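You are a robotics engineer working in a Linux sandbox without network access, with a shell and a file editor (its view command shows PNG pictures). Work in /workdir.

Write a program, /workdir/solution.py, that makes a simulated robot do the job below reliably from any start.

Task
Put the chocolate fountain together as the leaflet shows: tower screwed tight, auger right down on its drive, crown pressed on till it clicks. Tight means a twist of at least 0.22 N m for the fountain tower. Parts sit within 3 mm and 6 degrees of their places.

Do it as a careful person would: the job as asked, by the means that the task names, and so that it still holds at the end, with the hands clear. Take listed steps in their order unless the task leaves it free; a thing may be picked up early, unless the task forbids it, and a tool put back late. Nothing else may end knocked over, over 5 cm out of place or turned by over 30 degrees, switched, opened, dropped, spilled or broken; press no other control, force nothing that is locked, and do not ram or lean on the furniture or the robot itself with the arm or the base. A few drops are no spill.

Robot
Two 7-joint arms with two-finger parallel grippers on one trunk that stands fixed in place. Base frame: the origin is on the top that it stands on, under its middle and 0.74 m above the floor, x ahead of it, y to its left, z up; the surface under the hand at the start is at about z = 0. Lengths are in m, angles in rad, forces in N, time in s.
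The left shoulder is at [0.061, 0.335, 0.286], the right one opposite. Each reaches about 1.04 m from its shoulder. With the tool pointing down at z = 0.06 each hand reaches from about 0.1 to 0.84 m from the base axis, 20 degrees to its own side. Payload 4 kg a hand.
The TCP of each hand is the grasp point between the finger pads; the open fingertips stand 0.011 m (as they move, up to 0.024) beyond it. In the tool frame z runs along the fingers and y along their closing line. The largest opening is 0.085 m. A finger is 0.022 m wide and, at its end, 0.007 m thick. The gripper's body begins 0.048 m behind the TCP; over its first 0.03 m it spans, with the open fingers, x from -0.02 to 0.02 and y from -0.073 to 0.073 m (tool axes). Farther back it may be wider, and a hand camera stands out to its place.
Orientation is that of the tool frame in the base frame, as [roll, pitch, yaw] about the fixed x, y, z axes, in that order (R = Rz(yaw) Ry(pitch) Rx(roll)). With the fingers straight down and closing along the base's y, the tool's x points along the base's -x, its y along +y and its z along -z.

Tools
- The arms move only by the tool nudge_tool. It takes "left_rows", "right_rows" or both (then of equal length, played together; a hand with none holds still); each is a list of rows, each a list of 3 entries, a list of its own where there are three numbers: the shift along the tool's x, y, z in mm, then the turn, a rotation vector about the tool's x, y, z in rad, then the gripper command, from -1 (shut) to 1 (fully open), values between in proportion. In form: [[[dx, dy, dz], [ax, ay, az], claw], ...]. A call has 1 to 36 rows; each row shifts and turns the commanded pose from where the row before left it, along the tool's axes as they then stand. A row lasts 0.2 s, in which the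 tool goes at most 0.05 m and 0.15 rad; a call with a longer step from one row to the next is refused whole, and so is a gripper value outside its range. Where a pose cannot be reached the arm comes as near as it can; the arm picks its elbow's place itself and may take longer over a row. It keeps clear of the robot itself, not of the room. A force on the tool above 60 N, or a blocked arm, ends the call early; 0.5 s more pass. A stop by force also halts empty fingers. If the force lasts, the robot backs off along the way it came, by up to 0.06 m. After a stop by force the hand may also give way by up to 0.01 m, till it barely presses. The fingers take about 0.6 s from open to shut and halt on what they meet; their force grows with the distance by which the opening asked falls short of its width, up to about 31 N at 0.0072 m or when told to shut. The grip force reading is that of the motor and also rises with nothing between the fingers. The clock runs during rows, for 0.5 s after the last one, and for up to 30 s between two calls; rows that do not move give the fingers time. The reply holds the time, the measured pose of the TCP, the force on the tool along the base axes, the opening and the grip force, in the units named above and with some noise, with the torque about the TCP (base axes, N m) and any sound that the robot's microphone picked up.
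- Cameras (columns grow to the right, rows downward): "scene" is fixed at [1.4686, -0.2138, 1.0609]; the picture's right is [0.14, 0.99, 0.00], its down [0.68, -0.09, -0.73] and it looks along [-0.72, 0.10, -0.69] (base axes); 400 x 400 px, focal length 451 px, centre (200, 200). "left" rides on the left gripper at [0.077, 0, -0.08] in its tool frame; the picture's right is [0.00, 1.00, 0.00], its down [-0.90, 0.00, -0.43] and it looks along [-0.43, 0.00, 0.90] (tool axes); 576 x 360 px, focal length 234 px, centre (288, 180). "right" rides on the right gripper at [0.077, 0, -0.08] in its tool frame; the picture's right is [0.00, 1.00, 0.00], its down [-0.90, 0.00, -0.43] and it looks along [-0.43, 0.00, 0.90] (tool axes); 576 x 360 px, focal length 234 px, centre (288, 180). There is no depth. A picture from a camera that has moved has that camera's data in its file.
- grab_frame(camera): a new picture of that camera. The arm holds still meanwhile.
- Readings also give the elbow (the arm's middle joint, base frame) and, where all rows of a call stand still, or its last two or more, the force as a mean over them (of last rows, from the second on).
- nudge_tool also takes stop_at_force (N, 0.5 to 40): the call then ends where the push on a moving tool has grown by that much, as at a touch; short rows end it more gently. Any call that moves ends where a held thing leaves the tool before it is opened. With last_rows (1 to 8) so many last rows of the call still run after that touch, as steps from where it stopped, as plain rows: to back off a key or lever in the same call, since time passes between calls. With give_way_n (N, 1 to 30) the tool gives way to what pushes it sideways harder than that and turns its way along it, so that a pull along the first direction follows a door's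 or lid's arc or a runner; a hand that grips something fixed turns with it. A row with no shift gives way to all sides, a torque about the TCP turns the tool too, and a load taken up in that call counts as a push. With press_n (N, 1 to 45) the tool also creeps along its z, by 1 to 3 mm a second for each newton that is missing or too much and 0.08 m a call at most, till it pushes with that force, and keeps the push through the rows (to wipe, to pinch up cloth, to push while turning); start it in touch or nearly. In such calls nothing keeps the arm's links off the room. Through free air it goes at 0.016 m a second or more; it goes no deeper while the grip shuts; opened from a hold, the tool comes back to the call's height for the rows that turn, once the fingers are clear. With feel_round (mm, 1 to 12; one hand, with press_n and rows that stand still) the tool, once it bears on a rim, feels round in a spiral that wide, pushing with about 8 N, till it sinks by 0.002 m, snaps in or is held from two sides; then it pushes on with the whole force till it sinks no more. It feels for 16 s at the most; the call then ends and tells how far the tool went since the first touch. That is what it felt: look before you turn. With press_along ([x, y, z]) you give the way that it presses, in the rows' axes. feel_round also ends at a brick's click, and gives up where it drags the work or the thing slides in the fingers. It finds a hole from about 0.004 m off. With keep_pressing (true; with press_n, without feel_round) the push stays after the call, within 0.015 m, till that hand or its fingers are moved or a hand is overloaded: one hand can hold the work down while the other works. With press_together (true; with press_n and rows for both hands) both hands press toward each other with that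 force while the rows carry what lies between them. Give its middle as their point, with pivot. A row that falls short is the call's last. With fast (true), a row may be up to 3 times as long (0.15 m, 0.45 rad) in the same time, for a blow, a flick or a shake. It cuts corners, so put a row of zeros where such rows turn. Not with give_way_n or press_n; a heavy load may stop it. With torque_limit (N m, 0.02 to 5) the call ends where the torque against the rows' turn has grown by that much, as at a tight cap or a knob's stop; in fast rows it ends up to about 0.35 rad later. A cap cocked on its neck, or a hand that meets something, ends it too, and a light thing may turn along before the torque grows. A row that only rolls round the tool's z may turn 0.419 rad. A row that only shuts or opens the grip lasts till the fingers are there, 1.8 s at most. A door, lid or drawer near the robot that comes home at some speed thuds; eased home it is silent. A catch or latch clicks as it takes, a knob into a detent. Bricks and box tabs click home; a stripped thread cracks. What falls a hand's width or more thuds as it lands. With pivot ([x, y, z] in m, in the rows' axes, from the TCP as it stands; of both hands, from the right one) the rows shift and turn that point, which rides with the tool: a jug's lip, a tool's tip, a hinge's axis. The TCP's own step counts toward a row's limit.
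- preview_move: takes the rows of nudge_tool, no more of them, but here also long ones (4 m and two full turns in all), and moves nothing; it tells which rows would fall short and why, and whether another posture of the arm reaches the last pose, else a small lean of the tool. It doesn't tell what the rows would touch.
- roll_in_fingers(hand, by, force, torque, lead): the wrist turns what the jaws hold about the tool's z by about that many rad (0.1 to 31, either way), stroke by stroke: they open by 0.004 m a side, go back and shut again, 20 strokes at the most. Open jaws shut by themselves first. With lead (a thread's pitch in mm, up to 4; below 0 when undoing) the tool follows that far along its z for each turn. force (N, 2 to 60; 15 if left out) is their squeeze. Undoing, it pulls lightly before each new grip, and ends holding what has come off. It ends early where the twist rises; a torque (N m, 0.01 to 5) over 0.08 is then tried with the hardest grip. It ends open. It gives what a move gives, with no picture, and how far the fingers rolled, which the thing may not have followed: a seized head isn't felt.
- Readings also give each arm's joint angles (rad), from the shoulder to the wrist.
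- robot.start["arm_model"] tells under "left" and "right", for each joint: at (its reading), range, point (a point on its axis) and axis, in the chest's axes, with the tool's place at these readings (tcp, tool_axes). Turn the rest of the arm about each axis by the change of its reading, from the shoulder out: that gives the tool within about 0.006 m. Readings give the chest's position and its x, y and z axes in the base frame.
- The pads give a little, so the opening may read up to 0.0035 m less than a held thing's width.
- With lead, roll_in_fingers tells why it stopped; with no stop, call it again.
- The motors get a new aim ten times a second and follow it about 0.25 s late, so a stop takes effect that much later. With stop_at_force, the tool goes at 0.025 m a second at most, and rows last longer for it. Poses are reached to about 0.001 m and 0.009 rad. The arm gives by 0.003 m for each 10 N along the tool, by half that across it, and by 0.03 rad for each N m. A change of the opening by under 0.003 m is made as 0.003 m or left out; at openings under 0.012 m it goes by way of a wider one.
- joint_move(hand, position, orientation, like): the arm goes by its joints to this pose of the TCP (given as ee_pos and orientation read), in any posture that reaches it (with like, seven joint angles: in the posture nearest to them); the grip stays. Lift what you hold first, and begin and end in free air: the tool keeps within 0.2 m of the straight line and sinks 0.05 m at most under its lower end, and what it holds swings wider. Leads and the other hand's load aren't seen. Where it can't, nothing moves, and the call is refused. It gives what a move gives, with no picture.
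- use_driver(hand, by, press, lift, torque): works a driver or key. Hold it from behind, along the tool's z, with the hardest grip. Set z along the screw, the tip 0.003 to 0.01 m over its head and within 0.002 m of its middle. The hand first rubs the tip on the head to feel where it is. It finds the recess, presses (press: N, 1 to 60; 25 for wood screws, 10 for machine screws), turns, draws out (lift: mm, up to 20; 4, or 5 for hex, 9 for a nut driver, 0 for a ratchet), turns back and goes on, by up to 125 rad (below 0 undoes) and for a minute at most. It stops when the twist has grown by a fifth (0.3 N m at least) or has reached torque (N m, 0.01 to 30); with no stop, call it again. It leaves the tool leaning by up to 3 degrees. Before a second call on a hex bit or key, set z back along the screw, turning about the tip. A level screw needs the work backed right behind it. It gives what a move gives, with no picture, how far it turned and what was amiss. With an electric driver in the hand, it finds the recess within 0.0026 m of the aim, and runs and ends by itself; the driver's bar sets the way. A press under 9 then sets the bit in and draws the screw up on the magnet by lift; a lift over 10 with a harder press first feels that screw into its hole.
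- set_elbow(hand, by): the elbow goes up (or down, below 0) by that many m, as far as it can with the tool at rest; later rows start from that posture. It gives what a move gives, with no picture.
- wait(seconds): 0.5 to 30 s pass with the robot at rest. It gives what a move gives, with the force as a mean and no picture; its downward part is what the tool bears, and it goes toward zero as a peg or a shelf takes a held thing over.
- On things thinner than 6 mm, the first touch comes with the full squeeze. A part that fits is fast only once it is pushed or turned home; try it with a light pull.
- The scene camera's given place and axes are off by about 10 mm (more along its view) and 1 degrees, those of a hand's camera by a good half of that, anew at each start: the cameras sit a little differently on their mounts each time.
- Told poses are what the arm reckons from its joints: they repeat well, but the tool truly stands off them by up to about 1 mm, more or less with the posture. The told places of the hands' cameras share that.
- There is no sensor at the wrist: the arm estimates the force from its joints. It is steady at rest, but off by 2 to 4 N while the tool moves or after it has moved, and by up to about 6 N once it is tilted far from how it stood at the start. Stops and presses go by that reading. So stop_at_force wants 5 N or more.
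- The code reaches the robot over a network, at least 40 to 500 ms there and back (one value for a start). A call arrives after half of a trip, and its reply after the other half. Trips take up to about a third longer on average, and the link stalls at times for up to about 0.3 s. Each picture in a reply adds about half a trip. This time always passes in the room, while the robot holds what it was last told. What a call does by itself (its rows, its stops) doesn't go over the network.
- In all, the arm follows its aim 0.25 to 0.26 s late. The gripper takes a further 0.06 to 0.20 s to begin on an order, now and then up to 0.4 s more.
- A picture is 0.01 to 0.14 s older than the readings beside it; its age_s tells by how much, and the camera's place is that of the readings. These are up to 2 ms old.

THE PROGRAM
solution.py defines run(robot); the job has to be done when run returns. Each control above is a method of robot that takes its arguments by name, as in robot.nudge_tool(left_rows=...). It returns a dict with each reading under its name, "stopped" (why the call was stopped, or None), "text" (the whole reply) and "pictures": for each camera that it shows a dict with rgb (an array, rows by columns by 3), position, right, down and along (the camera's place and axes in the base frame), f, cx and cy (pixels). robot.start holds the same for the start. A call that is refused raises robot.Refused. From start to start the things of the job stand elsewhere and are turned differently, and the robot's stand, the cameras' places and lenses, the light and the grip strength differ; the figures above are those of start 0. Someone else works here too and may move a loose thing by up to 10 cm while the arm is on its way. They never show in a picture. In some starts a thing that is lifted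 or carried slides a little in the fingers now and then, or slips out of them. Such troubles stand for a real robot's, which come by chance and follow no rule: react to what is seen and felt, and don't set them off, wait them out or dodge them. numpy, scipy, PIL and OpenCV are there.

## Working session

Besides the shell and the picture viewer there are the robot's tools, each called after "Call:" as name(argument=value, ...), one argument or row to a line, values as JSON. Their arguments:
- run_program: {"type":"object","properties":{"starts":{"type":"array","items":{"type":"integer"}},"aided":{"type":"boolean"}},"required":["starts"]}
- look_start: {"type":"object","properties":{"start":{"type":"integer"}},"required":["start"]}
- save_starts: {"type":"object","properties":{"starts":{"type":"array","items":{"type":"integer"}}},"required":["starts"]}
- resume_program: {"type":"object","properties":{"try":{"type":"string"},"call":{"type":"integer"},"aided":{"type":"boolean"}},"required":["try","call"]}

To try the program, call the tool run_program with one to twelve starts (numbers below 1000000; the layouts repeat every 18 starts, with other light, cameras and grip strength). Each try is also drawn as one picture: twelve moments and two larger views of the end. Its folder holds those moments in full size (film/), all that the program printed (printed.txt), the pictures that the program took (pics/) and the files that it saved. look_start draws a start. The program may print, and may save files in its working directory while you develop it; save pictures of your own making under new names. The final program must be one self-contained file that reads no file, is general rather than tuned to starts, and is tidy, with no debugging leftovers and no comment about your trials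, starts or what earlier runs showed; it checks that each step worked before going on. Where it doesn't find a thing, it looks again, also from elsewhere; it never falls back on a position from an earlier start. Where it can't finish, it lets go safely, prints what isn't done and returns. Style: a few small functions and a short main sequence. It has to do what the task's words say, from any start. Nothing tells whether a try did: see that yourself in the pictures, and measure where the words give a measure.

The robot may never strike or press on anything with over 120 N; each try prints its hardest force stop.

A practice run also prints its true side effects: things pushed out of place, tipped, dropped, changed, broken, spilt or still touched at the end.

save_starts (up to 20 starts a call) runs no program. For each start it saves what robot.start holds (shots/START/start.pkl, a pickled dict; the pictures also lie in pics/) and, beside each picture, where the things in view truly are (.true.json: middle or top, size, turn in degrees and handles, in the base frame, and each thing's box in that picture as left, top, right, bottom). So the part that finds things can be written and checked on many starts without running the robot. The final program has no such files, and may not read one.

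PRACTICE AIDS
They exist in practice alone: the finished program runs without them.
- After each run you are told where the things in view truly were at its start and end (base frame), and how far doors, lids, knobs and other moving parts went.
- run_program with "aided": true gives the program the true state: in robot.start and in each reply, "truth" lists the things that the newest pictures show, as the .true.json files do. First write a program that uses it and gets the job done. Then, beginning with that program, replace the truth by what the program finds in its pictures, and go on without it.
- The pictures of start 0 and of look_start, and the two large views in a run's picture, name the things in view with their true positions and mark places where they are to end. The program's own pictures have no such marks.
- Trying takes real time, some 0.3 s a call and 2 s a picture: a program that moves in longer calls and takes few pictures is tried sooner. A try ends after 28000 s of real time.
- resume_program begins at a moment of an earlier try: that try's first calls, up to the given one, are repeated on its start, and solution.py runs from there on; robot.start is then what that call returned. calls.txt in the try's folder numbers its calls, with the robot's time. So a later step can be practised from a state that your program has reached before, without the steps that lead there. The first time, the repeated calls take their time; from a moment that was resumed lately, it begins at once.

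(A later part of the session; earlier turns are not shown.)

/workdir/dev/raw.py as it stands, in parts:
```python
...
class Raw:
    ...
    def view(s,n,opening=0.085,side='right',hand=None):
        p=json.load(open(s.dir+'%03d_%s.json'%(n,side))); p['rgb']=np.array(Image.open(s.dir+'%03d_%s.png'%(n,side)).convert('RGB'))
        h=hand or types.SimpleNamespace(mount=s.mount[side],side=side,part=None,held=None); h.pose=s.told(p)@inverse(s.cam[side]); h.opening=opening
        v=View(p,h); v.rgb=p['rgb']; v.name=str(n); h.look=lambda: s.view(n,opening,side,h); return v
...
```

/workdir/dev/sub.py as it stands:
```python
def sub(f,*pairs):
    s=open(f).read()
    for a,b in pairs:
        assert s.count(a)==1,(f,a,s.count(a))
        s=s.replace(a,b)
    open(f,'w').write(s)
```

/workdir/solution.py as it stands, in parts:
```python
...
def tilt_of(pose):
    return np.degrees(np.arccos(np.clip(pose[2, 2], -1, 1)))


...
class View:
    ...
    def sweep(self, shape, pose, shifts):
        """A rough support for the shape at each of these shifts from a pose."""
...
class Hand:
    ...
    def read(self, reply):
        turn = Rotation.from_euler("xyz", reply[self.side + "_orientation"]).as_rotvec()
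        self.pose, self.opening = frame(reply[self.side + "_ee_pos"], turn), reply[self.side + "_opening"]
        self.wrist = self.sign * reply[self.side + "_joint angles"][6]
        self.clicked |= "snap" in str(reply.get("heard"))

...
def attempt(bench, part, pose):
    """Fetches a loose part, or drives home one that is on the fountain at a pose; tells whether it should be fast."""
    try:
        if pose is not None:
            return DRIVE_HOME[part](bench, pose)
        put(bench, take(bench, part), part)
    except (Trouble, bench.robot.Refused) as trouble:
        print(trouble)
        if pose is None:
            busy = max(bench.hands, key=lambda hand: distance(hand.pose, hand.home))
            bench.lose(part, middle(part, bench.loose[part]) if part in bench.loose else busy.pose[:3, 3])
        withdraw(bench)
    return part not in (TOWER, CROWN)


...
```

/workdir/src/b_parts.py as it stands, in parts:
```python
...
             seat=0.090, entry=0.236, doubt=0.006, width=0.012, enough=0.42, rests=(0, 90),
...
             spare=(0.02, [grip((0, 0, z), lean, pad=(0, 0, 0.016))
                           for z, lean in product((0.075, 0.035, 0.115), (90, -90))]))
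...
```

```bash
cd /workdir; cat src/b_parts.py; cat src/c_hand.py
```

```text
# ---------------------------------------------------------------- the parts

DOWN = frame(turn=(np.pi, 0, 0))
LEVELS = ((0, 0.04), (0.008, 0.1))      # the table and the boards on it, each with the trust that it gets


def grip(point, lean=0, roll=0, pad=(0, 0, 0.012)):
    """The tool's pose in a part's frame, with this place on the pads at that point of the part (angles in degrees)."""
    leaning = frame(turn=(0, np.radians(lean), 0)) @ frame(turn=(np.radians(roll), 0, 0))
    return frame(point) @ DOWN @ leaning @ frame(-np.array(pad))


@dataclass(eq=False)
class Part:
    name: str
    shape: Shape
    seat: float             # height of its foot in the finished fountain
    entry: float = 0        # height of its foot where its close fit begins
    proud: float = 0        # how far it stands above its seat before it is screwed or pressed home
    doubt: float = 0.0045   # how far above its seat a picture may show it when it sits
    width: float = 0        # where it is gripped
    grips: tuple = ()
    spare: tuple = (0, ())  # the width and the grips for a fallen part, which the other hand then takes over
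    rests: tuple = (0,)     # the tilts at which it can rest on a table
    enough: float = 0.5     # the support that a fair picture of it gives


def tier(name, dome, bore, top, seat, entry):
    (rim, _), (collar, neck) = dome[0], dome[-1]
    shape = Shape([*dome, (collar, top), (bore, top), (bore, neck - 3), (rim - 3, 0)])
    side_grip = grip((0, 0, top / 1000 - 0.007), 68, pad=(-0.009, 0, 0.013))
    rim_grip = grip((0, rim / 1000 - 0.0015, 0), 180, roll=-33, pad=(0, 0, 0.015))
    return Part(name, shape, seat, entry, width=collar / 500, grips=(side_grip,), spare=(0.004, [rim_grip]),
                rests=(0, 180, 180 - round(np.degrees(np.arctan2(top, rim - collar)))))


BASE = Part("base", Shape([(0, 0), (73, 0), (75.6, 4), (75.6, 12.5), (65.9, 69.5), (64.9, 71.7), (58.3, 71.7),
                           (58.3, 72), (11.6, 72), (11.6, 88), (0, 88)]), seat=0)
BASIN = Part("basin", Shape([(12.8, 0), (58, 0), (69, 2.7), (76, 8), (85, 22.7), (92.9, 38.8), (96, 40.8), (91.9, 40.8),
                             (83.5, 23.2), (75, 9), (68.5, 4.2), (58, 1.2), (27.9, 1.2), (27.9, 4), (12.8, 4)]),
             seat=0.072, entry=0.088, width=0.004, enough=0.42,
             grips=(grip((0, 0.0895, 0.041), roll=-18, pad=(0, 0, 0.004)),))
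TOWER = Part("tower", Shape([(12.3, 0), (26.2, 0), (26.2, 57.5), (22.7, 57.5), (22.7, 95.5), (19.3, 95.5), (19.3, 128),
                             (15.7, 128), (15.7, 160), (12.3, 160)]),
             seat=0.076, entry=0.088, proud=0.009, doubt=0.0022, width=0.0315, rests=(0, 95),
             grips=(grip((0, 0, 0.146)), *(grip((0, 0, 0.146), lean, pad=(0, 0, 0.014)) for lean in (-60, 85, -92))),
             spare=(0.0454, [grip((0, 0, 0.077), lean) for lean in (90, -90, 60, -60, 120, -120)]))
AUGER = Part("auger", Shape([(0, 0), (8.3, 0), (8.3, 14), (3.8, 14), (3.8, 146), (5.9, 146), (5.9, 167), (4.2, 170),
                             (0, 170)], helix=(10.35, 14, 140, 18), tint="brown"),
             seat=0.090, entry=0.236, doubt=0.006, width=0.012, enough=0.42, rests=(0, 90),
             grips=(grip((0, 0, 0.165)), *(grip((0, 0, 0.16), lean, pad=(0, 0, 0.018)) for lean in (80, -70, -90))),
             spare=(0.02, [grip((0, 0, z), lean, pad=(0, 0, 0.016))
                           for z, lean in product((0.075, 0.035, 0.115), (90, -90))]))
TIERS = (tier("large tier", [(64.8, 0), (57.8, 10.2), (46.9, 18.7), (26.7, 24.2)], 23.2, 37, 0.112, 0.150),
         tier("medium tier", [(51.4, 0), (46.4, 8.6), (38, 16), (23, 20)], 19.8, 33, 0.153, 0.187),
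         tier("small tier", [(39.3, 0), (36.3, 5.8), (29.7, 12.1), (19.6, 16.6)], 16.3, 29, 0.190, 0.222))
CROWN = Part("crown", Shape([(15.8, 0), (19.2, 0), (23.8, 22), (24, 30), (22.2, 30), (21.5, 22), (15.8, 11)],
                            [(6.7, 10.7), (9.4, 10.7), (9.4, 13.7), (6.7, 13.7)], ribs=(6, 10.5, 16, 2.7, 10.6, 13.8),
                            tint="cream"),
             seat=0.226, entry=0.249, proud=0.003, width=0.047, enough=0.45, rests=(0, 180, 81),
             grips=(grip((0, 0, 0.024)), *(grip((0, 0, 0.024), lean, pad=(0, 0, 0.014)) for lean in (-45, 70))),
             spare=(0.046, [grip((0, 0, 0.014), lean) for lean in (180, 155, 205, 130, 230)]))
TOWER_PITCH, TIGHT = 0.003, 0.22
STEPS = (BASIN, TOWER, AUGER, *TIERS, CROWN)
BOSS = Shape([(0, 77), (11.6, 77), (11.6, 88), (0, 88)])
AUGER_TOP = Shape([(0, 150), (6, 150), (6, 168.5), (4.5, 170), (0, 170)])


def loops_in_place(parts):
    return [loop + [0, 1000 * part.seat] for part in parts for loop in part.shape.loops if part is not AUGER]


def lowest(part, pose):
    return placed(pose, part.shape.hull)[:, 2].min()


def middle(part, pose):
    return placed(pose, UP * part.shape.height / 2)


def headings(part, tilt):
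    return np.arange(0, 2 * np.pi, min(0.3, 0.02 / part.shape.height)) if tilt % 180 else [0]


def resting(part, spot, tilt=0, heading=0):
    """The pose of a part whose middle is over a spot and whose lowest point is level with it."""
    pose = frame(turn=UP * heading) @ frame(turn=(0, np.radians(tilt), 0))
    return shifted(pose, spot - [*middle(part, pose)[:2], lowest(part, pose)])


def settled(views, part, support, pose):
    """The likeliest of a free fit and of the fits with the part flat on the table or on a board."""
    tilt = min(part.rests, key=lambda rest: abs(rest - tilt_of(pose)))
    spot, heading, fits = middle(part, pose), np.arctan2(pose[1, 2], pose[0, 2]), [(support, support, pose)]
    for level, trust in LEVELS:
        support, pose = search(views, part.shape, [resting(part, np.r_[spot[:2], level], tilt, heading)],
                               square(0.01, 0.001), [0.002, 0.002, 1e-5, 1e-4, 1e-4, 0.04], frame(spot), keep=3)
        slender = part is AUGER and tilt == 0       # seen end on, it shows little of its height
        fits.append((support + trust * (2.5 if slender else 1), support, pose))
    return max(fits, key=lambda found: found[0])[1:]


def clarity(views, part, pose):
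    """How much better than by chance the pictures' edges fit a part at a pose."""
    return 0 if pose is None else np.mean([view.sweep(part.shape, pose, np.zeros((1, 3))) for view in views])


def scan(views, part, tilt):
    """The best pose for a part that rests at this tilt anywhere on the table in view; a fallen one has to be near."""
    spots = grid(np.arange(0.03, 0.85, 0.06), span(0.42, 0.06), [0.005])
    spots = spots[np.any([view.shows(spots, 0.5 if tilt else 0.58) for view in views], axis=0)]
    poses = [resting(part, spot, tilt, heading) for spot, heading in product(spots, headings(part, tilt))]
    if not poses:
        return None
    return settled(views, part, *search(views, part.shape, poses, square(0.03, 0.003), [0.003] * 3 + [0.04] * 3,
                                        keep=10, spins=1 if tilt % 180 else 3))[1]


def study(views, part, spot):
    """The best pose for a part near a spot: at any of its rests, or tipped from one by the edge of a board."""
    tips = span(int(0.055 / max(part.shape.radius, part.shape.height / 2)) * 9, 9)
    tilts = [rest + tip for rest, tip in product(part.rests, tips) if 0 <= rest + tip <= 180]
    poses = [resting(part, np.r_[spot[:2], 0], tilt, heading) for tilt in tilts for heading in headings(part, tilt)]
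    shifts = grid(span(0.015, 0.003), span(0.015, 0.003), [0.001, 0.007])
    found = search(views, part.shape, poses, shifts, [0.002] * 3 + [0.04] * 3, keep=10, spins=2)
    return settled(views, part, *found)[1]


# ---------------------------------------------------------------- the hands

TRAVEL_HEIGHT = 0.32
PLAIN_POSTURE = [-0.3, 0.25, 0, 1.2, 0, 1.7, 0]


class Trouble(Exception):
    """A step did not work; it may be tried again."""


def at_height(pose, z):
    return shifted(pose, UP * (z - pose[2, 3]))


def angle_between(a, b):
    return np.linalg.norm(turn_of(inverse(a) @ b))


def between(start, goal, share):
    turned = start @ frame(turn=share * turn_of(inverse(start) @ goal))
    return shifted(turned, share * (goal - start)[:3, 3])


def swing(old, new):
    """The least motion that brings the axis and foot of one pose onto those of another."""
    hinge = np.cross(old[:3, 2], new[:3, 2])
    angle = np.arctan2(np.linalg.norm(hinge), old[:3, 2] @ new[:3, 2])
    return frame(new[:3, 3], unit(hinge) * angle) @ frame(-old[:3, 3])


def hand_balls(opening, *load):
    """Balls (x, y, z, radius) in the tool frame that stand for the fingers, a load, the camera and the wrist."""
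    fingers = [((hull[:, None] + hull) / 2)[np.triu_indices(len(hull))] for hull in finger_hulls(opening)]
    return np.vstack([np.pad(np.vstack([*fingers, *load]), ((0, 0), (0, 1))),
                      grid([0.077], [-0.04, 0, 0.04], [-0.095], [0.025]),
                      grid([0], [0], np.arange(-0.115, -0.34, -0.04), [0.048])])


class Hand:
    def __init__(self, robot, side):
        self.robot, self.side, self.sign = robot, side, 1 if side == "left" else -1
        self.shoulder = np.array([0.061, 0.335 * self.sign, 0.286])
        self.home = self.pointing_down([0.44, 0.46 * self.sign, 0.42])
        self.mount = np.eye(4)      # where the camera truly sits, seen from its told pose
        self.part = self.held = None        # what the fingers hold, and its pose in the tool frame
        self.claw, self.width, self.clicked = 1.0, 0.0, False
        self.read(robot.start)

    def read(self, reply):
        turn = Rotation.from_euler("xyz", reply[self.side + "_orientation"]).as_rotvec()
        self.pose, self.opening = frame(reply[self.side + "_ee_pos"], turn), reply[self.side + "_opening"]
        self.wrist = self.sign * reply[self.side + "_joint angles"][6]
        self.clicked |= "snap" in str(reply.get("heard"))

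    def look(self):
        return View(self.robot.grab_frame(camera=self.side)["pictures"][self.side], self)

    def pointing_down(self, place, turn=0):
        """Fingers down at a place, with the camera on the side away from the shoulder, or turned from there."""
        x, y, _ = place - self.shoulder
        return frame(place, UP * (np.arctan2(y, x) + turn)) @ DOWN

    def strain(self, pose):
        """How awkward a pose is for this arm. The right one has to stay high, for the leaflet stands on its side."""
        wrist = placed(pose, -0.317 * UP)
        return np.square([(np.linalg.norm(wrist - self.shoulder) - 0.5) / 0.15,
                          angle_between(pose, self.pointing_down(wrist)) / 1.8,
                          max(0, 0.1 - self.sign * wrist[1]) / 0.2,
                          max(0, 0.32 - wrist[2]) / 0.05 * (self.side == "right")]).sum()

    def rows(self, path, step, turn):
        rows = []
        for start, goal in zip([self.pose, *path], path):
            way, twist = (goal - start)[:3, 3], turn_of(inverse(start) @ goal)
            count = int(max(np.linalg.norm(way) / step, np.linalg.norm(twist) / turn)) + 1
            for k in range(count):
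                shift = way @ between(start, goal, k / count)[:3, :3] * 1000 / count
                rows.append([shift.tolist(), (twist / count).tolist(), self.claw])
        return rows

    def reaches(self, *path):
        try:
            return "every row is in reach" in self.robot.preview_move(
                **{self.side + "_rows": self.rows(path, 1, 4)})["text"]
        except self.robot.Refused:
            return False

    def play(self, rows, **options):
        """Runs rows and tells why they were stopped, if they were."""
        for first in range(0, len(rows), 36):
            reply = self.robot.nudge_tool(**{self.side + "_rows": rows[first:first + 36]}, **options)
            self.read(reply)
            if self.part and self.opening < 0.4 * self.width:
                part, self.part = self.part, None
                raise Trouble(f"the {part.name} slipped out of the fingers")
            if reply["stopped"]:
                return reply["stopped"]
        return None

    def go(self, *path):
        """Moves through free air."""
        stop = self.play(self.rows(path, 0.03 if self.part else 0.04, 0.13))
        if stop or distance(self.pose, path[-1]) > 0.012:
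            raise Trouble(f"the {self.side} hand did not arrive: {stop}")

    def go_home(self):
        """Rises, then goes out of the way by its joints, which puts the arm back into its plain posture."""
        self.play(self.rows([at_height(self.pose, self.home[2, 3])], 0.04, 0.13))
        angles = Rotation.from_matrix(self.home[:3, :3]).as_euler("xyz")
        try:
            self.read(self.robot.joint_move(hand=self.side, position=self.home[:3, 3].tolist(),
                                            orientation=angles.tolist(), like=PLAIN_POSTURE))
        except self.robot.Refused:
            self.go(self.home)

    def park(self):
        if distance(self.pose, self.home) > 0.02:
            self.go_home()

    def creep(self, goal, force=7):
        """Moves slowly, no farther than to a touch."""
        return self.play(self.rows([goal], 0.005, 0.03), stop_at_force=force)

    def spin(self, angle, step=0.2, **options):
        count = int(abs(angle) / step) + 1
        return self.play([[[0, 0, 0], [0, 0, float(angle / count)], self.claw]] * count, **options)

    def press(self, force, rows=4, **options):
        still = [[0, 0, 0], [0, 0, 0], self.claw]
        return self.play([still] * rows, press_n=force, press_along=(-self.pose[2, :3]).tolist(), **options)

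    def fingers(self, opening):
        self.part, self.claw = None, float(np.clip(opening / 0.0425 - 1, -1, 1))
        self.spin(0)

    def close_on(self, part, width):
        self.fingers(0)
        if abs(self.opening - width) > 0.0025 + 0.05 * width:
            self.fingers(width + 0.02)
            raise Trouble(f"the fingers missed the {part.name}")

    def grasp(self, part, pose, width):
        self.close_on(part, width)
        self.part, self.held, self.width = part, inverse(self.pose) @ pose, width

    def back_off(self, by=0.07):
        self.go(self.pose @ frame(-by * UP))

    def bulk(self):
        """Balls that stand for the hand as it is, with what it holds."""
        return hand_balls(self.opening, *([placed(self.held, self.part.shape.hull)] if self.part else []))
```

```bash
cd /workdir; cat src/a_vision.py
```

```text
"""Puts the chocolate fountain together, guided by the two hand cameras and by touch."""
from contextlib import suppress
from dataclasses import dataclass
from itertools import product

import cv2
import numpy as np
from scipy.optimize import least_squares
from scipy.spatial.distance import cdist
from scipy.spatial.transform import Rotation

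UP = np.array([0.0, 0.0, 1.0])
DIRECTIONS = 12


# ---------------------------------------------------------------- poses (4 x 4 matrices)

def unit(v):
    return v / (np.linalg.norm(v, axis=-1, keepdims=True) + 1e-12)


def frame(place=(0, 0, 0), turn=(0, 0, 0)):
    pose = np.eye(4)
    pose[:3, :3] = Rotation.from_rotvec(turn).as_matrix()
    pose[:3, 3] = place
    return pose


def inverse(pose):
    return np.linalg.inv(pose)


def placed(pose, points):
    return points @ pose[:3, :3].T + pose[:3, 3]


def shifted(pose, by):
    return frame(by) @ pose


def turn_of(pose):
    return Rotation.from_matrix(pose[:3, :3]).as_rotvec()


def tilt_of(pose):
    return np.degrees(np.arccos(np.clip(pose[2, 2], -1, 1)))


def distance(a, b):
    return np.linalg.norm(a[:3, 3] - b[:3, 3])


def spokes(angles):
    return np.stack([np.cos(angles), np.sin(angles), 0 * angles], axis=-1)


def grid(*axes):
    return np.stack(np.meshgrid(*axes), axis=-1).reshape(-1, len(axes))


# ---------------------------------------------------------------- shapes

class Shape:
    """A turned part, from closed (radius, height) outlines in mm.

    A helix is (radius, from, to, pitch); ribs are (number, inner radius, outer radius, width, from, to).
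    """

    def __init__(self, *outlines, helix=None, ribs=None, tint=None):
        self.loops = [np.array(outline, float) for outline in outlines]
        self.helix, self.ribs, self.tint = helix, ribs, tint
        self.period = 2 * np.pi if helix else 2 * np.pi / ribs[0] if ribs else 0
        self.corners = np.vstack(self.loops) / 1000
        self.sides = np.vstack([np.roll(loop, -1, 0) - loop for loop in self.loops]) / 1000
        self.sides_before = np.vstack([loop - np.roll(loop, 1, 0) for loop in self.loops]) / 1000
        self.radius, self.height = self.corners.max(0)
        self.spacing = min(0.003, np.sqrt(self.radius * (self.radius + self.height)) / 30)
        self.hull = self.swept(np.maximum(self.corners, [helix[0] / 1000 if helix else 0, 0]), 16)
        self.body = self.swept(np.vstack([self.corners + share * self.sides for share in (0.2, 0.5, 0.8)]), 3)
        self.body *= [0.8, 0.8, 1]

    @staticmethod
    def swept(profile, count):
        out = spokes(np.linspace(0, 2 * np.pi, count, endpoint=False))[:, None]
        return (out * profile[:, :1] + UP * profile[:, 1:]).reshape(-1, 3)

    def gaps(self, points):
        """The distance of each point from the part's surface."""
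        offsets = np.c_[np.hypot(points[:, 0], points[:, 1]), points[:, 2]][:, None] - self.corners
        share = np.clip((offsets * self.sides).sum(2) / (self.sides ** 2).sum(1), 0, 1)
        return np.linalg.norm(offsets - share[..., None] * self.sides, axis=2).min(1) - 0.007 * bool(self.helix)

    def rings(self, eye):
        """Points and tangents of the circles that are creases or contours."""
        counts = np.ceil(2 * np.pi * self.corners[:, 0] / self.spacing).astype(int)
        k = np.repeat(np.arange(len(counts)), counts)
        out = spokes(np.concatenate([np.linspace(0, 2 * np.pi, n, endpoint=False) for n in counts]))
        points = out * self.corners[k, :1] + UP * self.corners[k, 1:]
        sight = np.c_[-(eye - points)[:, 2], ((eye - points) * out).sum(1)]
        before, after = unit(self.sides_before[k]), unit(self.sides[k])
        keep = ((before * after).sum(1) < 0.7) | ((before * sight).sum(1) * (after * sight).sum(1) < 0)
        return points[keep], np.cross(UP, out)[keep]

    def flanks(self, eye):
        """Points and tangents of the straight contours of the cones and cylinders."""
        counts = np.round(np.abs(self.sides[:, 1]) / self.spacing).astype(int)
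        k = np.tile(np.repeat(np.arange(len(counts)), counts), 2)
        share = np.tile(np.concatenate([(np.arange(n) + 0.5) / max(n, 1) for n in counts]), 2)
        (r, z), (dr, dz) = (self.corners[k] + share[:, None] * self.sides[k]).T, unit(self.sides[k]).T
        cosine = (r - dr / dz * (z - eye[2])) / (np.hypot(eye[0], eye[1]) + 1e-9)
        side = np.repeat([1, -1], len(k) // 2)
        out = spokes(np.arctan2(eye[1], eye[0]) + side * np.arccos(np.clip(cosine, -1, 1)))
        keep = (np.abs(cosine) < 1) & (r > 0)
        return (out * r[:, None] + UP * z[:, None])[keep], (out * dr[:, None] + UP * dz[:, None])[keep]

    def flights(self, eye):
        """Points and tangents of the half of the helix that faces the eye."""
        radius, low, high, pitch = np.array(self.helix) / 1000
        z = np.arange(low, high, abs(pitch) / 32)
        out = spokes(2 * np.pi * z / pitch)
        keep = out[:, :2] @ unit(eye[:2]) > -0.3
        tangents = unit(np.cross(UP, out) * 2 * np.pi * radius + UP * pitch)
        return (out * radius + UP * z[:, None])[keep], tangents[keep]

    def rib_edges(self, eye):
        """Points and tangents of both edges of each rib, on the side that faces the eye."""
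        inner, outer, width, low, high = np.array(self.ribs[1:]) / 1000
        angle, side, r = grid(np.arange(self.ribs[0]) * self.period, [-0.5, 0.5], np.linspace(inner, outer, 7)).T
        out = spokes(angle)
        return out * r[:, None] + np.cross(UP, out) * width * side[:, None] + UP * np.clip(eye[2], low, high), out

    def hides(self, points, eye):
        """Whether the line of sight to each point passes through one of the part's faces."""
        ray = unit(eye - points)
        start = points + 0.0015 * ray
        flat = np.abs(self.sides[:, 1]) < 1e-6
        rise = np.where(flat, 1e-5, self.sides[:, 1])
        r0 = self.corners[:, 0] + self.sides[:, 0] / rise * (start[:, 2:] - self.corners[:, 1])
        r1 = self.sides[:, 0] / rise * ray[:, 2:]
        a = (ray[:, :2] ** 2).sum(1)[:, None] - r1 ** 2 + 1e-12
        b = (start[:, :2] * ray[:, :2]).sum(1)[:, None] - r0 * r1
        c = (start[:, :2] ** 2).sum(1)[:, None] - r0 ** 2
        half = np.sqrt(np.maximum(b * b - a * c, 0)) / np.abs(a)
        far = -b / a + np.array([half, -half])
        share = (start[:, 2:] + far * ray[:, 2:] - self.corners[:, 1]) / rise
        return ((half > np.where(flat, 0, 0.001)) & (far > 0) & (share > 0) & (share < 1)).any(axis=(0, 2))

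    def weights(self, points):
        """Ribs tell a part from mere rings, and its ends tell one turn of a helix from the next: these count more."""
        if self.helix:
            return 1.0 + 3 * (np.abs(points[:, 2] - self.height / 2) > self.height / 2 - 0.002)
        return 1.0 + 2 * np.isin(points[:, 2], np.array(self.ribs[-2:] if self.ribs else []) / 1000)

    def edges(self, eye):
        """The edges that an eye sees, all in the part's own frame."""
        found = [self.rings(eye), self.flanks(eye)] + ([self.rib_edges(eye)] if self.ribs else [])
        if self.helix:
            covered = self.helix[2] / 1000 * (abs(unit(eye - UP * self.height / 2)[2]) > 0.7)
            found = [(p[keep], t[keep]) for p, t in found for keep in [(p[:, 2] >= covered) | (p[:, 2] == 0)]]
            found.append(self.flights(eye))
        points, tangents = (np.vstack(rows) for rows in zip(*found))
        seen = ~self.hides(points, eye)
        return points[seen], tangents[seen]


# ---------------------------------------------------------------- pictures

def edge_points(rgb):
    """For each pixel: whether an edge runs through it, where exactly, and the angle of its normal."""
    lab = cv2.GaussianBlur(cv2.cvtColor(rgb.astype(np.float32) / 255, cv2.COLOR_RGB2Lab), (0, 0), 0.7)
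    gx, gy = cv2.Scharr(lab, -1, 1, 0, scale=1 / 32), cv2.Scharr(lab, -1, 0, 1, scale=1 / 32)
    xx, yy, xy = (gx * gx).sum(2), (gy * gy).sum(2), (gx * gy).sum(2)
    angle = np.arctan2(cv2.GaussianBlur(2 * xy, (0, 0), 1), cv2.GaussianBlur(xx - yy, (0, 0), 1)) / 2
    slope = np.sqrt((xx + yy + np.hypot(xx - yy, 2 * xy)) / 2)
    pixels = np.dstack(np.meshgrid(np.arange(rgb.shape[1]), np.arange(rgb.shape[0]))).astype(np.float32)
    normal = np.dstack([np.cos(angle), np.sin(angle)])
    ahead, behind = (cv2.remap(slope, pixels + way * normal, None, cv2.INTER_CUBIC) for way in (1, -1))
    bend = 2 * slope - ahead - behind
    grain = np.percentile(slope, 30)
    crest = (slope >= ahead) & (slope > behind) & (slope > 0.4 + 1.6 * grain) & (bend > 0.15 * slope)
    _, chain, sizes, _ = cv2.connectedComponentsWithStats(crest.astype(np.uint8))
    exact = pixels + normal * ((ahead - behind) / (2 * np.maximum(bend, 1e-6)))[..., None]
    return crest & (sizes[chain, cv2.CC_STAT_AREA] >= 6), exact, angle


def tints(rgb):
    """Where the picture is cream and where it is brown, measured against its own light greys."""
    level = np.log(cv2.GaussianBlur(rgb.astype(np.float32), (0, 0), 1) + 6)
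    hue = level[..., :1] - level[..., 1:]
    hue -= np.median(hue[level[..., 1] >= np.percentile(level[..., 1], 70)], axis=0)
    return {"brown": hue[..., 0] > 0.12, "cream": (hue[..., 1] > 0.05) & (hue[..., 0] < 0.15)}


def fingertip(opening):
    """How far the fingertips stand beyond the TCP."""
    return np.sqrt(0.0571 ** 2 - (opening / 2 - 0.0047) ** 2) - 0.032


def finger_hulls(opening):
    """Corners of the fingers and of their links, in the tool frame."""
    tip, gap = fingertip(opening), opening / 2 + 0.0005
    pad = np.vstack([grid([-0.012, 0.012], [gap, gap + 0.014], [tip + 0.001]),
                     grid([-0.014, 0.014], [gap, gap + 0.02], [tip - 0.04])])
    link = np.vstack([grid([-0.019, 0.019], [gap + 0.003, gap + 0.033], [tip - 0.037]),
                      grid([-0.021, 0.021], [0.008, 0.073], [-0.075])])
    return [corners * [1, side, 1] for corners in (pad, link) for side in (1, -1)]


class View:
    """A picture of a hand camera, with its edges sorted by direction."""

    def __init__(self, picture, hand):
        self.hand, self.tool = hand, hand.pose
        self.told = frame(picture["position"])
        axes = np.column_stack([picture["right"], picture["down"], picture["along"]])
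        self.told[:3, :3] = Rotation.from_matrix(axes).as_matrix()
        self.focal, self.centre = picture["f"], np.array([picture["cx"], picture["cy"]]) - 0.5
        self.tints = tints(picture["rgb"])
        crest, exact, angle = edge_points(picture["rgb"])
        self.free = np.pad(np.ones(np.array(crest.shape) - 6, np.uint8), 3)
        for corners in finger_hulls(hand.opening):
            self.blank(placed(self.tool, corners))
        crest[0, 0], angle[0, 0] = True, np.nan
        self.points, self.nearest, self.answer = exact[crest], [], []
        for k in range(DIRECTIONS):
            chosen = crest & ~(np.cos(2 * angle - 2 * np.pi * k / DIRECTIONS) < 0.76)
            gap, label = cv2.distanceTransformWithLabels(1 - chosen.astype(np.uint8), cv2.DIST_L2, 5,
                                                         labelType=cv2.DIST_LABEL_PIXEL)
            self.nearest.append(np.flatnonzero(chosen[crest]).astype(np.int32)[label - 1])
            near = np.exp(-gap ** 2 / 5)
            self.answer.append((near - cv2.blur(near, (17, 17))).astype(np.float16))
        self.nearest, self.answer = np.array(self.nearest), np.array(self.answer)

    @property
    def camera(self):
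        return self.told @ self.hand.mount

    def project(self, points):
        return points[..., :2] / np.maximum(points[..., 2:], 0.01) * self.focal + self.centre

    def blank(self, corners):
        """Leaves out the part of the picture that these corners span."""
        pixels = self.project(placed(inverse(self.camera), corners))
        cv2.fillConvexPoly(self.free, cv2.convexHull(pixels.round().astype(np.int32)), 0)

    def cells(self, pixels):
        """Row and column of each place in the picture, and whether the view is free there."""
        column, row = (np.clip(pixels[..., i].round(), 0, self.free.shape[1 - i] - 1).astype(int) for i in (0, 1))
        return row, column, self.free[row, column] > 0

    def shows(self, points, within):
        """Whether each point is in free view and no farther from the camera than this."""
        seen = placed(inverse(self.camera), points)
        return self.cells(self.project(seen))[2] & (np.linalg.norm(seen, axis=1) < within)

    def outline(self, shape, seen):
        """Distinct edge points of a shape whose pose in the camera is `seen`, with their normals and directions."""
        points, tangents = shape.edges(inverse(seen)[:3, 3])
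        local = placed(seen, points)
        cells = np.round(local[:, :2] / local[:, 2:] * placed(seen, UP * shape.height / 2)[2] / (1.4 * shape.spacing))
        distinct = np.unique(cells @ [1, 4096], return_index=True)[1]
        points, tangents = points[distinct], tangents[distinct]
        along = unit(self.project(placed(seen, points + 1e-4 * tangents)) - self.project(placed(seen, points)))
        normals = along[:, ::-1] * [1, -1]
        classes = np.round(np.arctan2(normals[:, 1], normals[:, 0]) / np.pi * DIRECTIONS).astype(int) % DIRECTIONS
        return points, normals, classes

    def match(self, shape, seen):
        """Each edge point with its normal, the nearest edge in the picture, the gap to it, and whether in view."""
        points, normals, classes = self.outline(shape, seen)
        pixels = self.project(placed(seen, points))
        row, column, free = self.cells(pixels)
        found = self.points[self.nearest[classes, row, column]]
        across = ((pixels - found) * normals).sum(1)
        gap = np.sqrt(np.maximum(((pixels - found) ** 2).sum(1) - 0.8, across ** 2))
        return points, normals, found, np.where(free, gap, 99), free

    def colouring(self, shape, body):
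        """1 where these points of the shape's body have its colour, less where they don't."""
        if shape.tint is None:
            return 1
        row, column, free = self.cells(self.project(body))
        share = (self.tints[shape.tint][row, column] & free).sum(-1) / (free.sum(-1) + 1)
        return np.minimum(1, 0.4 + 2 * share)

    def support(self, shape, pose):
        """The share of the shape's edges that the picture bears out."""
        seen = inverse(self.camera) @ pose
        points, *_, gap, free = self.match(shape, seen)
        weights = shape.weights(points)
        share = weights @ np.exp(-gap ** 2 / 1.3) / max(weights @ free, 0.6 * weights.sum(), 1)
        return share * self.colouring(shape, placed(seen, shape.body))

    def sweep(self, shape, pose, shifts):
        """A rough support for the shape at each of these shifts from a pose."""
        back = inverse(self.camera)
        points, _, classes = self.outline(shape, back @ pose)
        every = slice(None, None, 1 + len(points) // 160)
        shifts = (shifts @ back[:3, :3].T)[:, None]
        row, column, free = self.cells(self.project(placed(back @ pose, points[every]) + shifts))
        total = (self.answer[classes[every], row, column] * free).sum(1, dtype=np.float32)
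        colouring = self.colouring(shape, placed(back @ pose, shape.body) + shifts)
        return colouring * total / np.maximum(free.sum(1), 0.6 * free.shape[1] + 1)


# ---------------------------------------------------------------- fitting shapes to pictures

def fit(scene, spread, blurs=(2.5, 2, 1.5, 1.2, 1, 0.8, 0.7, 0.7)):
    """The unknowns x, each expected within its spread, for which the shapes of scene(x) lie on the pictures' edges.

    scene(x) lists (view, shape, pose of the shape in that view's camera).
    """
    x, steps = np.zeros(len(spread)), np.diag(spread) * 0.001
    for blur in blurs:
        nearby = [scene(x + step) for step in steps]
        matrix, pull = np.eye(len(x)), -x / spread
        for k, (view, shape, seen) in enumerate(scene(x)):
            points, normals, found, gap, _ = view.match(shape, seen)
            errors = np.array([((view.project(placed(pose, points)) - found) * normals).sum(1)
                               for pose in [seen] + [other[k][2] for other in nearby]])
            slopes = (errors[1:] - errors[0]) / 0.001
            weighted = slopes * (shape.weights(points) if shape.helix else 1) / (1 + (gap / blur) ** 2 / 2) ** 3
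            matrix, pull = matrix + weighted @ slopes.T, pull - weighted @ errors[0]
        x = x + np.linalg.solve(matrix, pull) * spread
    return x


def refine(views, shape, pose, spread, pivot=None):
    """Support and pose of the best fit near a pose; spread holds the shifts and turns to expect about the pivot."""
    pivot = pose @ frame(UP * shape.height / 2) if pivot is None else pivot
    offset, backs = inverse(pivot) @ pose, [inverse(view.camera) for view in views]

    def moved(x):
        return pivot @ frame(x[:3], x[3:6]) @ offset @ frame(turn=UP * x[6])

    pose = moved(fit(lambda x: [(view, shape, back @ moved(x)) for view, back in zip(views, backs)],
                     np.r_[spread, shape.period / 20 + 1e-6]))
    return np.mean([view.support(shape, pose) for view in views]), pose


def search(views, shape, poses, shifts, spread, pivot=None, keep=6, spins=6):
    """Support and pose of the best fit among these poses, each shifted by any of the shifts."""
    spins = np.unique(np.arange(spins) * shape.period / spins)
    rough = []
    for pose in (pose @ frame(turn=UP * spin) for pose in poses for spin in spins):
        supports = sum(view.sweep(shape, pose, shifts) for view in views)
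        rough.append((supports.max(), shifted(pose, shifts[supports.argmax()])))
    rough.sort(key=lambda hit: -hit[0])
    return max((refine(views, shape, pose, spread, pivot) for _, pose in rough[:keep]), key=lambda hit: hit[0])


def span(half, step):
    return np.arange(-round(half / step), round(half / step) + 1) * step


def square(half, step):
    return grid(span(half, step), span(half, step), [0])
```

```bash
cd /workdir; python - <<'E'
exec(open('dev/sub.py').read())
sub('src/b_parts.py', ('''    return 0 if pose is None else np.mean([view.sweep(part.shape, pose, np.zeros((1, 3))) for view in views])
''','''    if pose is None:
        return 0
    dense = part is AUGER and tilt_of(pose) > 45        # its flights lie so close that they raise the chance level
    return np.mean([view.sweep(part.shape, pose, np.zeros((1, 3))) for view in views]) * (1.3 if dense else 1)
'''))
E
sh dev/build.sh final; awk 'length>120' solution.py | wc -l; python -m pyflakes solution.py 2>&1 | head; python - <<'E'
import ast,re
s=open('/workdir/solution.py').read()
t=ast.parse(s)
for n in ast.walk(t):
    if isinstance(n,(ast.FunctionDef,ast.ClassDef)):
        if len(re.findall(r'\b'+n.name+r'\b',s))<2: print('unused',n.name)
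for n in t.body:
    if isinstance(n,ast.Assign):
        for x in ast.walk(n.targets[0]):
            if isinstance(x,ast.Name) and len(re.findall(r'\b'+x.id+r'\b',s))<2: print('unused',x.id)
print(re.findall(r'open\(|truth|pickle|json|sleep',s))
E
cp solution.py final_v029.py; rm -rf src_v029; cp -r src src_v029
```

```text
1228 solution.py
0
python3.13: No module named pyflakes
unused run
[]
```

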